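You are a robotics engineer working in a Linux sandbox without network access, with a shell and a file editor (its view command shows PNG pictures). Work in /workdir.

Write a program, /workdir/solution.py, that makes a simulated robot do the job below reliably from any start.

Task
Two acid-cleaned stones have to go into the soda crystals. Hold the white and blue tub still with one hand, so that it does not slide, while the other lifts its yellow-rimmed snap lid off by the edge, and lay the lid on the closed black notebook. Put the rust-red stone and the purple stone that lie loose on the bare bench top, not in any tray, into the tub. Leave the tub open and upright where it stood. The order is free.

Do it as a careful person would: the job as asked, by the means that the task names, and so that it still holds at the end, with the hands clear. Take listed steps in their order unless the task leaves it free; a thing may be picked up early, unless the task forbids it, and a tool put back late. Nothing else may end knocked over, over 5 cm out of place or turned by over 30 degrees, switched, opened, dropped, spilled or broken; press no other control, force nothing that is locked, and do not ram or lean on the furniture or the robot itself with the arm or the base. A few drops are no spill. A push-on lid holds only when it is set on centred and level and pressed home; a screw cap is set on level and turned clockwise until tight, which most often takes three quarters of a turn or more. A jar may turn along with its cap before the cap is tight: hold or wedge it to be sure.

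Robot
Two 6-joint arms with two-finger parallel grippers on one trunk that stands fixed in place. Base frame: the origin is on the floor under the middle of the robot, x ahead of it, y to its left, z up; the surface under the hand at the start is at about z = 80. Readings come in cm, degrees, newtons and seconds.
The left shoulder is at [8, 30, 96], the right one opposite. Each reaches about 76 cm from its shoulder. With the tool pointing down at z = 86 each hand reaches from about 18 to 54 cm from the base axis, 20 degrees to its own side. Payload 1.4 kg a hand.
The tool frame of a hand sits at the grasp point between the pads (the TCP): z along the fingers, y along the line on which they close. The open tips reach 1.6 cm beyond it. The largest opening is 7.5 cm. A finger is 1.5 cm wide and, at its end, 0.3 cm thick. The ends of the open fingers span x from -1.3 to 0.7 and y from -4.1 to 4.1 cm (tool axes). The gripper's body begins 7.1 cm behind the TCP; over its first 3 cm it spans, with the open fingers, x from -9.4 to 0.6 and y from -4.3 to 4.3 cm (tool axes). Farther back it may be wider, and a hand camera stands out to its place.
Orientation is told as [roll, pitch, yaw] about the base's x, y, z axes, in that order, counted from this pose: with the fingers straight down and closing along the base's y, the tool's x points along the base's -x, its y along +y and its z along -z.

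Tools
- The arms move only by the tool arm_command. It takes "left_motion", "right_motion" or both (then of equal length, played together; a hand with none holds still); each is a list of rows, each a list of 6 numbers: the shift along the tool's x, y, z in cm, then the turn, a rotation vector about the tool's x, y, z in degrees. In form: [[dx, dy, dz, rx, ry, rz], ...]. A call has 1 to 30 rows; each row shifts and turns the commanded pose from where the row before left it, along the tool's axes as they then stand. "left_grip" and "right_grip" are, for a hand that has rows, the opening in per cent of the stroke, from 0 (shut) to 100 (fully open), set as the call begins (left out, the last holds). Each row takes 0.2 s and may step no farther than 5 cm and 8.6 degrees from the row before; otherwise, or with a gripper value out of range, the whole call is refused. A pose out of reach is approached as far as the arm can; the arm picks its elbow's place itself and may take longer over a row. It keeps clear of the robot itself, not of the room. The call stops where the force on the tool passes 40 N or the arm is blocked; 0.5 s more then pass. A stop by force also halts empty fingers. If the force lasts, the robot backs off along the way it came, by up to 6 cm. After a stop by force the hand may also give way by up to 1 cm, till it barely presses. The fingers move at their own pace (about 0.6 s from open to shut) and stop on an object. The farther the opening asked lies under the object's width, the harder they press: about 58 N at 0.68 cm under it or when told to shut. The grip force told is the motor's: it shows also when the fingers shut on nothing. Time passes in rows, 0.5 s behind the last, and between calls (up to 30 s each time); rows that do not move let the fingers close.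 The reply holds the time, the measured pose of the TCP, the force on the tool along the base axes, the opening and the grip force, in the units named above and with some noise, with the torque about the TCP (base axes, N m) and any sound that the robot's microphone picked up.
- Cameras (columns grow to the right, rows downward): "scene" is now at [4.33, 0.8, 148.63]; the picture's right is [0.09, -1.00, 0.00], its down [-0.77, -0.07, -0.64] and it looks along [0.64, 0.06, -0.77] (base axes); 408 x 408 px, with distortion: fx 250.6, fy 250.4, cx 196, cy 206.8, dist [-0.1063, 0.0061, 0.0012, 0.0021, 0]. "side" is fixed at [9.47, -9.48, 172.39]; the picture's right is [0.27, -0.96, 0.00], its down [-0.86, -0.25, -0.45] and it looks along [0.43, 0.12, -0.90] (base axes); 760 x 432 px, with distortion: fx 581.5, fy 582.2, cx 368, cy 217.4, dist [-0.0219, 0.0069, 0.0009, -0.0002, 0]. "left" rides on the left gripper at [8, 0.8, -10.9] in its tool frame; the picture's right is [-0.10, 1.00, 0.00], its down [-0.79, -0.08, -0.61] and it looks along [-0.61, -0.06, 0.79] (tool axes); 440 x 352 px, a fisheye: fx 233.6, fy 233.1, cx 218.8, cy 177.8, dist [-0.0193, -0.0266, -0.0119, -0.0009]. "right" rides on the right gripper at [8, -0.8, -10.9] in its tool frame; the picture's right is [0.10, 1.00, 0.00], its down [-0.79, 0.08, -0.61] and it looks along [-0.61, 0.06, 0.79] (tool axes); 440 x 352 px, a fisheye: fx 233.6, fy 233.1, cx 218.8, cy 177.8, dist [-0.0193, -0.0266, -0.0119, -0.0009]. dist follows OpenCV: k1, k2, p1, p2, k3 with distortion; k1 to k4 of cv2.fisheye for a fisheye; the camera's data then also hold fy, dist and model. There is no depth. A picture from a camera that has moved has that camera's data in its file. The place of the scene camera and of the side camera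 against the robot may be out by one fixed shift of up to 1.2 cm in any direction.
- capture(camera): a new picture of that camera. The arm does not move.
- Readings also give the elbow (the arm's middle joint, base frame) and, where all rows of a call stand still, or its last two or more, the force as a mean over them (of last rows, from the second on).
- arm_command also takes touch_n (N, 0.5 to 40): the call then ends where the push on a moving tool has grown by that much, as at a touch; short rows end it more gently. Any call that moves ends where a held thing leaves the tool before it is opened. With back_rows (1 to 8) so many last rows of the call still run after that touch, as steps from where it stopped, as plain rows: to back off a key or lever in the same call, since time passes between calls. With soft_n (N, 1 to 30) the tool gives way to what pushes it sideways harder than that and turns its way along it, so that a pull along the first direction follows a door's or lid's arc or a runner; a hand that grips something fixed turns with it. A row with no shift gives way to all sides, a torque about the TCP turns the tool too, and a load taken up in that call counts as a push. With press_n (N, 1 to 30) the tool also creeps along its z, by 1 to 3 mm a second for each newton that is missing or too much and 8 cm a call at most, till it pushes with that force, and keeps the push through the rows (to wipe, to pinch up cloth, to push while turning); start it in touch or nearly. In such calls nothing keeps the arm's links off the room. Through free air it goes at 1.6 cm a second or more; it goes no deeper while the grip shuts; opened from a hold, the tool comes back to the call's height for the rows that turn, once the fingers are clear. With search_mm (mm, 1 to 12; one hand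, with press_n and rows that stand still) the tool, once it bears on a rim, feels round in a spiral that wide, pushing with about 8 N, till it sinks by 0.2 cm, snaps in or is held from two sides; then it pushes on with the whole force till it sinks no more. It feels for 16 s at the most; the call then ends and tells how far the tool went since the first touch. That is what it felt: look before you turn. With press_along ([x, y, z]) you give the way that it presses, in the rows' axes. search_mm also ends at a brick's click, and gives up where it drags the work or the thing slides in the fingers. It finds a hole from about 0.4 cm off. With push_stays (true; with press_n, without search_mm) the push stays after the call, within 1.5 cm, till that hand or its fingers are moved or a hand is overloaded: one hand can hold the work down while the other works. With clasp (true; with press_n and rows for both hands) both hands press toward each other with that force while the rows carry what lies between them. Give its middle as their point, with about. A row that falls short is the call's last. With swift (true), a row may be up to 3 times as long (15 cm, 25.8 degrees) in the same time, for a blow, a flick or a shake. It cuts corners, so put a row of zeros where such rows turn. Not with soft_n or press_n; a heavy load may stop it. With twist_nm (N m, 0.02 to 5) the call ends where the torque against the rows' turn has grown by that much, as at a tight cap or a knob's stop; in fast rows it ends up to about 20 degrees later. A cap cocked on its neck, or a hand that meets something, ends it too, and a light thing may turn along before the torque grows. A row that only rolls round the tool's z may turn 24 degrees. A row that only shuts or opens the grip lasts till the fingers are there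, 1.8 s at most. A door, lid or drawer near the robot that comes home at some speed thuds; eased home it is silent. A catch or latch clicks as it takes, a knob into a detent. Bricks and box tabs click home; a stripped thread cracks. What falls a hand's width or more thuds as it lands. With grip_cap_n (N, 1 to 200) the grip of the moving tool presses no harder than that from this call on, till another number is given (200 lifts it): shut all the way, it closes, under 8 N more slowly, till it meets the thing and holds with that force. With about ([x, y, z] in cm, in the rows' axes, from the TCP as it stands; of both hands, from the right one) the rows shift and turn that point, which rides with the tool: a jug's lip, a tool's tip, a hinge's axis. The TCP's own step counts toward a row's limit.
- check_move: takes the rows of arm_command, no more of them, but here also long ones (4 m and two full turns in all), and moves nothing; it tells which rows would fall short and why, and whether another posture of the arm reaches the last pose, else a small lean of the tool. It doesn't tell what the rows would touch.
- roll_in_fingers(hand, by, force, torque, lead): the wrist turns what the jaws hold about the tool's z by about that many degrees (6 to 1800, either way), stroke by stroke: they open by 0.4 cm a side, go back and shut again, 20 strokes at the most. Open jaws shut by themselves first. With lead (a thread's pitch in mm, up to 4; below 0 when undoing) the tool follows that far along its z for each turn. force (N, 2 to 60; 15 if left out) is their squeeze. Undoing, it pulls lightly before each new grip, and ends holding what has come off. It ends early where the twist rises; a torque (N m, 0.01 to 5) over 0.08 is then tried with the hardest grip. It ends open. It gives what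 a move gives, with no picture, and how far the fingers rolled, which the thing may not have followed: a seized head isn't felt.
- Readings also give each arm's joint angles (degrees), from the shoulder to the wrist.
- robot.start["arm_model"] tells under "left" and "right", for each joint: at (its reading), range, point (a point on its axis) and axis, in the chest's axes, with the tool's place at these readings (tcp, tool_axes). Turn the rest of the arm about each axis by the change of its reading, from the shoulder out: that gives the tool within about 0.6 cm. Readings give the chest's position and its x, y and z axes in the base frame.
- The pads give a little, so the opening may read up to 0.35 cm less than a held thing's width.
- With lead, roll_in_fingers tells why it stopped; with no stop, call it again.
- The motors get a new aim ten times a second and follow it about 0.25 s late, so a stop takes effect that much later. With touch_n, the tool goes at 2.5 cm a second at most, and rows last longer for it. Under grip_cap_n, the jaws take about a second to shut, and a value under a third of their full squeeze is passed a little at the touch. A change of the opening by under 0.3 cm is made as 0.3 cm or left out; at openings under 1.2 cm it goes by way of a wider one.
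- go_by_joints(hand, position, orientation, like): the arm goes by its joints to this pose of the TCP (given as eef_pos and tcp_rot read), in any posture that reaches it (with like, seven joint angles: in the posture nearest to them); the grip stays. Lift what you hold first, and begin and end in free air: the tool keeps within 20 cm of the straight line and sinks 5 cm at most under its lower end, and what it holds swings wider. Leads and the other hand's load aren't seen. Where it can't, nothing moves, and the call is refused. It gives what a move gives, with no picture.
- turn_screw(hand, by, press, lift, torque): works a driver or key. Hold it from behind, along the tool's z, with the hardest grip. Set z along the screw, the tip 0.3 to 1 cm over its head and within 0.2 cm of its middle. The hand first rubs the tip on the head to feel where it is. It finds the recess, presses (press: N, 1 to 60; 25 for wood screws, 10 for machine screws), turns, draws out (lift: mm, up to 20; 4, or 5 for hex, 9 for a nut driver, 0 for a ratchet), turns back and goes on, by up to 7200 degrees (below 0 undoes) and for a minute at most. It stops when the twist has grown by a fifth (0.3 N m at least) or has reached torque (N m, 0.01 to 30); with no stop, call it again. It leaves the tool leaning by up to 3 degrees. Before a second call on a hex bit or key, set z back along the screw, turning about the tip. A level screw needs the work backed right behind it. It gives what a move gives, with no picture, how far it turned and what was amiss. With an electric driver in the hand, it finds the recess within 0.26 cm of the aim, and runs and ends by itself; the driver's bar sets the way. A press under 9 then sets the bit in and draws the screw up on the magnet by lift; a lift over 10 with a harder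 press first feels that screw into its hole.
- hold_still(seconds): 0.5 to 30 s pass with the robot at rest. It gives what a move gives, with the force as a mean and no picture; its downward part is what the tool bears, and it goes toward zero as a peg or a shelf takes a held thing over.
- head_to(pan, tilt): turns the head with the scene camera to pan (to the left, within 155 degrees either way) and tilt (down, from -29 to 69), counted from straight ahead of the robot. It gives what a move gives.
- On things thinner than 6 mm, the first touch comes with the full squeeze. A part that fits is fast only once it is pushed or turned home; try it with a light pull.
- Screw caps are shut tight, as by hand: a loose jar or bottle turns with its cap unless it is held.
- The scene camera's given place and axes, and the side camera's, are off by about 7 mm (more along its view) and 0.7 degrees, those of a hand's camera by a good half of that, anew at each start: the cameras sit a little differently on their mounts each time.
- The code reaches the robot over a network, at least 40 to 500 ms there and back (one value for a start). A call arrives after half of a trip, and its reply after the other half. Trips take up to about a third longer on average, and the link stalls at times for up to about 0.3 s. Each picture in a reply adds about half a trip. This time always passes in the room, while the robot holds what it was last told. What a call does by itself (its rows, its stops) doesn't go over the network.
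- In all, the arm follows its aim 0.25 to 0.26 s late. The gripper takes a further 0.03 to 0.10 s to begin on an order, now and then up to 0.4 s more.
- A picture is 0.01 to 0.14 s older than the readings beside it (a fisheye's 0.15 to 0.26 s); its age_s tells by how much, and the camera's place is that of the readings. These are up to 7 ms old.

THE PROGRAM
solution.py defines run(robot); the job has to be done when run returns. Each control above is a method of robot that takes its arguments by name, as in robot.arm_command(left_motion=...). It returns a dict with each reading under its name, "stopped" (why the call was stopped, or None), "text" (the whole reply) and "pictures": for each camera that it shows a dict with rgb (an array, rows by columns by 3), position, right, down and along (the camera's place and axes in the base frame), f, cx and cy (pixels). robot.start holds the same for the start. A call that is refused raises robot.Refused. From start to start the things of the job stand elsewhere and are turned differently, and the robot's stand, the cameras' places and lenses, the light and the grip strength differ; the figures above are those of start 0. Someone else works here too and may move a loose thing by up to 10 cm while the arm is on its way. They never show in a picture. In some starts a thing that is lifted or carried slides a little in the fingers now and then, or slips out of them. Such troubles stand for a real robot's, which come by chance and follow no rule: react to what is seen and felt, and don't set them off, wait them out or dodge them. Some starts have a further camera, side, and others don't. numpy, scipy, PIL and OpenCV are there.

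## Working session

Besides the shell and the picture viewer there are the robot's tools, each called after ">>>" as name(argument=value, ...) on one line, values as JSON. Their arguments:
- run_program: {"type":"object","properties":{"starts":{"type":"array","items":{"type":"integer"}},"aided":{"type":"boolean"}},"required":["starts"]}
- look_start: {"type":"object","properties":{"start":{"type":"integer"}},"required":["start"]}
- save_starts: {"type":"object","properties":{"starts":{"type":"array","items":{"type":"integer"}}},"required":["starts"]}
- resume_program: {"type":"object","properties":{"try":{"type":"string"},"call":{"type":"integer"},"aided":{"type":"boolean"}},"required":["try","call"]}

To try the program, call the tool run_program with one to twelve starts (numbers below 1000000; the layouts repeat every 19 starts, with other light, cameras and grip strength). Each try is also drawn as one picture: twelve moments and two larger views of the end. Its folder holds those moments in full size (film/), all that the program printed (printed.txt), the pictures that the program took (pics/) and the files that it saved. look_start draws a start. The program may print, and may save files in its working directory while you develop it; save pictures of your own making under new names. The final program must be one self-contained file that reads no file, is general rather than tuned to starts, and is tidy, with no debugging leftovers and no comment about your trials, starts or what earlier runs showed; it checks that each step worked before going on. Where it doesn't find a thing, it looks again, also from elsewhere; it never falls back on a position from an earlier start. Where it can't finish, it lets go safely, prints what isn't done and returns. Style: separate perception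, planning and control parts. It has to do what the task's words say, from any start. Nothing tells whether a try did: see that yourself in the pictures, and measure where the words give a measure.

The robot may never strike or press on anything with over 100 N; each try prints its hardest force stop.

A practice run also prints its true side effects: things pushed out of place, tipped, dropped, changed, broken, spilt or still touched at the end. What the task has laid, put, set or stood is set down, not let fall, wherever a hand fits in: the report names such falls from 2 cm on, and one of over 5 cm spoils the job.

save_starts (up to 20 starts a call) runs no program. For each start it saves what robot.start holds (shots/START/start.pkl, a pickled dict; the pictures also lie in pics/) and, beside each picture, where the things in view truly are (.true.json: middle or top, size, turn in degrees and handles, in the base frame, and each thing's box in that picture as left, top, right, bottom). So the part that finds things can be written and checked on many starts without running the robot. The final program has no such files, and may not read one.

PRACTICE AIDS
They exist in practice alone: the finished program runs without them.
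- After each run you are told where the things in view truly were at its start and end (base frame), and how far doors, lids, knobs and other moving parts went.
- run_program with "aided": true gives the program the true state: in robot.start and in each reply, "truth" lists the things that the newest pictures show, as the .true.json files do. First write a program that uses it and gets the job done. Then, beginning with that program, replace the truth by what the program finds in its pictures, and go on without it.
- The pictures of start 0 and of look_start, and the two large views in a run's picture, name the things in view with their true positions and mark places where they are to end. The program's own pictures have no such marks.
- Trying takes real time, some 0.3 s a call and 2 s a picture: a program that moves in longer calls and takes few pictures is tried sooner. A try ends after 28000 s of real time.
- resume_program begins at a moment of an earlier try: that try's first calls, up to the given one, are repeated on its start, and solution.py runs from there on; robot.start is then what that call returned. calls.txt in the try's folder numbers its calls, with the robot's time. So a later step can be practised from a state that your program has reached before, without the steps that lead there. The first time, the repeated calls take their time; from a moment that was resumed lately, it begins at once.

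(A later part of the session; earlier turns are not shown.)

```bash
cd /workdir && sed -n 1480,1778p solution.py
```

```text
        if holder and holder.load == "lid":
            self.lay_lid()
        elif holder:
            self.put_in(holder)
        elif self.scene.covered:
            self.open_tub()
        elif self.rescues_left and not lid_on_notebook(self.scene):
            self.rescue_lid()
        elif len(self.stowed) < len(STONES):
            self.move_stone()
        else:
            raise Stuck("the lid lies where the hands can't get it onto the notebook")

    def prepare(self):
        """Take the hands clear, and learn how their cameras sit."""
        for arm in self.arms:
            arm.retire()
            if not arm.holds():
                arm.load = None
            arm.calibrate()

    def survey(self):
        """Read the bench from the head camera."""
        for pan, tilt in self.HEAD_POSES:
            self.link.call("head_to", pan=pan, tilt=tilt)
            try:
                self.scene = read_scene(View(self.link.picture("scene"), self.scene_error), self.scene, self.lifted)
            except Trouble as trouble:
                missed = trouble
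            else:
                return
        raise missed

    def align_head(self):
        """Bring the head's view in line with the hands' readings, once these have placed the tub."""
        foot, self.foot_by_hands = self.foot_by_hands, None
        if foot is not None and flat_distance(foot, self.scene.foot) < 5:
            self.scene_error = self.scene_error + (foot - self.scene.foot) * [1, 1, 0]
            self.survey()

    # ---- the lid

    @property
    def lid_state(self):
        return "ajar" if self.lid_loose else "shut"

    def brace(self, brace, tub):
        """Set the right hand's open fingers round the tub."""
        tub = self.right.servo(self.lid_state, tub, brace_pose(*brace, 4.0), 1.5)
        for _ in range(3):
            for gap in (1.2, 0.1):
                goal = brace_pose(*brace, gap)
                tub = self.right.servo(self.lid_state, tub, goal, 0.3 * (1 + gap))
            if np.linalg.norm(within(tub, self.right.pose).p - goal.p) < 0.7:
                return tub
        raise Trouble("the right hand doesn't come to rest at the tub")

    def clamp_holds(self, clamp, thumb, tub):
        """Raise the clamp's force in stages, as long as the tub stands straight between the hands."""
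        force = CLAMP_FORCES[min(len(self.pried), len(CLAMP_FORCES) - 1)]
        clamp.press(0.25 * force)
        for share in (0.55, 1.0):
            clamp.press(share * force)
            clamped = self.left.spot_tub("shut", tub)
            if (clamped is None or lean_between(clamped, tub) > 3.5
                    or not thumb_seated(thumb, within(clamped, self.left.pose), self.left.opening)):
                return False
        return True

    def spread_thumb(self):
        """Open the left fingers bit by bit, the lower one staying where it is, till the lid pops."""
        opening, upward = 0.06, np.sign(self.left.pose.R[2, 1])
        for wider in (0.6, 1.05, 1.45, 1.8, 2.15, 2.5):
            self.left.play([[0.0, float(upward * (wider - opening) / 4), 0.0, 0.0, 0.0, 0.0]] * 2 + [STILL] * 3, wider)
            opening = wider
            if "pop" in self.link.sounds:
                break

    def pry(self, plan, tub):
        """Clamp the tub between the hands and push the lid's edge up."""
        left, outward = self.left, heading(plan.thumb.phi)
        for gap, tolerance in ((3.0, 1.5), (1.0, 0.3), (0.05, 0.3)):
            tub = left.servo("shut", tub, thumb_pose(*plan.thumb, gap), tolerance, opening=0.15)
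        clamp = Clamp(left, self.right, -tub.R @ outward, heading(plan.brace.azimuth))
        self.link.sounds = ""
        try:
            if self.clamp_holds(clamp, plan.thumb, tub):
                self.spread_thumb()
        finally:
            self.pried.append(plan)
            clamp.press(5.0)
            clamp.press(-1.0)
            self.lid_loose = "pop" in self.link.sounds
            left.shift(2 * outward)
        return left.see_tub(self.lid_state, tub)

    def lift_lid(self, pinch, tub, braced):
        """Pinch the loosened lid by its edge and lift it off."""
        left, outward = self.left, heading(pinch.phi)
        for radius, tolerance in ((7.2, 0.4), (5.55, 0.3)):
            tub = left.servo("ajar", tub, pinch_pose(*pinch, radius, 11.1), tolerance, opening=2.6)
        left.shift(-self.pinch_depth * outward, SLOW)
        left.take("lid")
        self.lifted = True
        left.shift(3.5 * UP, SLOW)
        if left.opening < THINNEST["lid"]:
            self.pinch_depth = min(self.pinch_depth + 0.4, 1.6)
        elif not self.right.sees_standing("ajar", braced):
            self.lid_loose = self.lifted = False
            left.shift(-3.5 * UP, SLOW)
            left.let_go(2.6)
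            raise Trouble("the tub rises with its lid")
        left.shift(2.5 * UP + 3 * outward, SLOW)
        left.check_load()

    def lay_lid(self, offset=0.0, insist=True):
        """Lay the lid on the notebook, which the left hand expects at offset from where the head saw it."""
        left = self.left
        azimuth = plan_lay(left.kinematics, self.scene.notebook, self.scene.clutter)
        notebook = moved(self.scene.notebook, offset)
        left.swing(moved(lay_pose(azimuth, 18), notebook.p), CAREFUL)
        for height in (13, 9):
            left.line(placed(levelled(notebook), lay_pose(azimuth, height)))
            view, hidden = left.look()
            seen = fit_notebook(view, notebook, 8, hidden)
            if seen is None and height == 13 and insist:
                raise Trouble("the notebook isn't where it was seen")
            notebook = seen or notebook
        left.line(placed(levelled(notebook), lay_pose(azimuth, 5.8)), SLOW)
        left.let_go(2.2)
        left.line(placed(levelled(notebook), lay_pose(azimuth, 2.3)), SLOW)
        left.shift(-3.5 * heading(azimuth), SLOW)

    def open_tub(self):
        left, right, foot = self.left, self.right, self.scene.foot
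        obstacles = shifted(np.vstack([self.scene.clutter] + [stone_cylinder(stone) for stone in self.scene.stones]), -foot)
        plan = plan_opening(left.kinematics, right.kinematics, foot, foot, obstacles, self.pried)
        right.swing(moved(brace_lookout(plan.brace), foot), opening=FULL_OPENING)
        left.swing(moved(thumb_lookout(plan.thumb), foot), opening=0.15)
        tub, braced = (arm.see_tub(self.lid_state, upright(foot), 5.5) for arm in self.arms)
        while True:
            if len(self.pried) >= self.PRIES:
                raise Stuck("the lid doesn't come loose")
            plan = plan_opening(left.kinematics, right.kinematics, tub.p, braced.p, obstacles, self.pried)
            braced = self.brace(plan.brace, braced)
            if not self.lid_loose:
                tub = self.pry(plan, tub)
            if self.lid_loose:
                break
        self.foot_by_hands = (tub.p + braced.p) / 2
        self.lift_lid(plan.pinch, tub, braced)
        self.lay_lid((tub.p - foot) * [1, 1, 0])

    def rescue_lid(self):
        self.rescues_left -= 1
        if not self.rescue.attempt(self.scene):
            self.rescues_left //= 3
            raise Trouble("no way to the loose lid is free")
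        if self.left.load:
            self.lay_lid()

    # ---- the stones

    def see_stone(self, arm, stone, reach, surely):
        """The picture, and the sighting in it that matches stone; unless surely, it may seem of neither kind."""
        view, hidden = arm.look()
        stones = stones_close_by(view, hidden, stone.place, reach)
        for kind in (stone.kind, DIM) if surely else (stone.kind, DIM, None):
            alike = [other for other in stones if other.kind == kind]
            if alike:
                return view, min(alike, key=lambda other: flat_distance(other.place, stone.place))
        raise Trouble(f"the {stone.kind} isn't where it was seen")

    def other(self, arm):
        return self.left if arm is self.right else self.right

    def approach(self, arm, stone, grasp, obstacles):
        """Close in on a stone, looking twice; the grasp, the last picture and the stone's place in it."""
        try:
            arm.swing(stone_lookouts(stone.place, grasp.R)[0], opening=grasp.opening)
            first = self.see_stone(arm, stone, 5.5, surely=False)[1]
            # The stone may have been moved, or this arm's readings may place everything a little aside.
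            obstacles = np.vstack([obstacles, shifted(obstacles, first.place - stone.place)])
            grasp = plan_grasp(arm.kinematics, first.place, obstacles, self.tried) or grasp
            for pose in stone_lookouts(first.place, grasp.R):
                arm.line(pose, opening=grasp.opening)
            view, second = self.see_stone(arm, first._replace(kind=stone.kind), 3.5, surely=first.kind is None)
        except Trouble:
            self.doubted.append(stone.place)
            raise
        finally:
            self.tried.append(grasp.R)
        return grasp, view, second.place

    def pick(self, arm, stone, grasp, obstacles):
        """Take a stone off the bench; the result is how far the arm's readings place it from the sighting."""
        self.other(arm).retire()
        grasp, view, place = self.approach(arm, stone, grasp, obstacles)
        arm.line(moved(grasp_pose(place, grasp.R), 2.4 * UP))
        bench = arm.touch_down(5.5)
        place = place_after_touch(view.p, place, bench)
        arm.line(moved(grasp_pose(place, grasp.R), 0.5 * UP), SLOW)
        arm.settle(grasp_pose(place, grasp.R))
        arm.take(stone.kind)
        self.origin = Pose(place, grasp.R)
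        arm.shift(3 * UP, SLOW)
        arm.check_load()
        self.tried = []
        for pose in stone_lookouts(place, grasp.R)[::-1]:
            arm.line(pose)
        return place - stone.place

    def put_in(self, arm):
        kind, release = arm.load, plan_release(arm.kinematics, self.scene.foot, arm.opening)
        if release is None:
            self.put_down(arm, *self.origin)
            raise Trouble(f"the {arm.side} hand can't get into the tub")
        arm.swing(moved(tub_lookout(release.pose.R), self.scene.foot), 2.2)
        tub = arm.see_tub("open", upright(self.scene.foot), 5.5)
        release = plan_release(arm.kinematics, tub.p, arm.opening) or release
        above = over_rim(release.pose)
        self.lost_over_tub.add(kind)
        tub = arm.servo("open", tub, above, 0.4)
        arm.line(placed(tub, release.pose), SLOW)
        width = arm.opening
        arm.let_go(width + RELEASE_GAP)
        self.stowed.add(kind)
        arm.grip(width + 0.3)  # spread fingers can wedge in the rim and take the tub along
        arm.line(placed(tub, above), SLOW)
        if not arm.sees_standing("open", tub):
            arm.line(placed(tub, release.pose), SLOW)
            arm.grip(width - 0.7)
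            arm.line(placed(tub, above), SLOW)

    def put_down(self, arm, place, R):
        arm.swing(stone_lookouts(place, R)[0], 2.2)
        arm.line(moved(grasp_pose(place, R), 2.5 * UP))
        arm.touch_down(6.0)
        arm.let_go(FULL_OPENING)

    def options(self, sightings):
        """The ways to take the stones that are still to be moved, the best first."""
        def belief(stone):
            return stone.score - 0.15 * sum(flat_distance(place, stone.place) < 2.5 for place in self.doubted)

        scene, options = self.scene, []
        releases = {arm: plan_release(arm.kinematics, scene.foot, 3.8) for arm in self.arms}
        heights = {arm: release.height if release else np.inf for arm, release in releases.items()}
        likeliest = {stone.kind: stone for stone in sorted(sightings, key=belief)}
        for stone, arm in product(likeliest.values(), self.arms):
            if stone.kind in set(STONES) - self.stowed and belief(stone) > 0.5:
                others = [stone_cylinder(other) for other in scene.stones if flat_distance(other.place, stone.place) > 4]
                clutter = np.vstack([scene.clutter, notebook_cylinders(scene.notebook)])
                obstacles = np.vstack([clutter[flat_distance(clutter, stone.place) > 3.2],
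                                       cylinder(scene.foot, TUB_RIM_R, TUB_HEIGHT)] + others)
                grasp = plan_grasp(arm.kinematics, stone.place, obstacles, self.tried)
                direct = heights[arm] <= max(HIGHEST_RELEASE, heights[self.other(arm)] + 1)
                if grasp:
                    merit = 15 * min(belief(stone), 0.85) + grasp.merit - (min(heights[arm], 9) if direct else 11)
                    options.append(Option(merit, stone, arm, grasp, obstacles, direct))
        return sorted(options, key=lambda option: -option.merit)

    def search(self):
        """Seek with the hands' cameras what the head camera doesn't show."""
        for arm, spot, pose in search_lookouts(self.arms, self.scene.foot):
            self.other(arm).retire()
            arm.swing(pose, opening=FULL_OPENING)
            stones = stones_round(*arm.look(), spot, 15)
            options = self.options(stones)
            if options:
                return options
        return []

    def move_stone(self):
        options = self.options(self.scene.stones) or self.search()
        if not options:
            self.stowed |= self.lost_over_tub
            self.doubted = []
            self.searches_left -= 1
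            failure = Trouble if self.searches_left else Stuck
            raise failure("no stone is found within reach on the bench")
        _, stone, arm, grasp, obstacles, direct = options[0]
        self.lost_over_tub.discard(stone.kind)
        if direct:
            self.pick(arm, stone, grasp, obstacles)
            self.put_in(arm)
        else:
            place, R = plan_handover(arm.kinematics, self.other(arm).kinematics, stone.place, obstacles, self.scene.front)
            self.put_down(arm, place + self.pick(arm, stone, grasp, obstacles), R)


def run(robot):
    job = Job(robot)
    try:
        job.work()
    except Stuck as stuck:
        print(f"Giving up, as {stuck}.")
    job.leave()
    print("Not done: " + "; ".join(job.undone()) + "." if job.undone() else "Done.")
```

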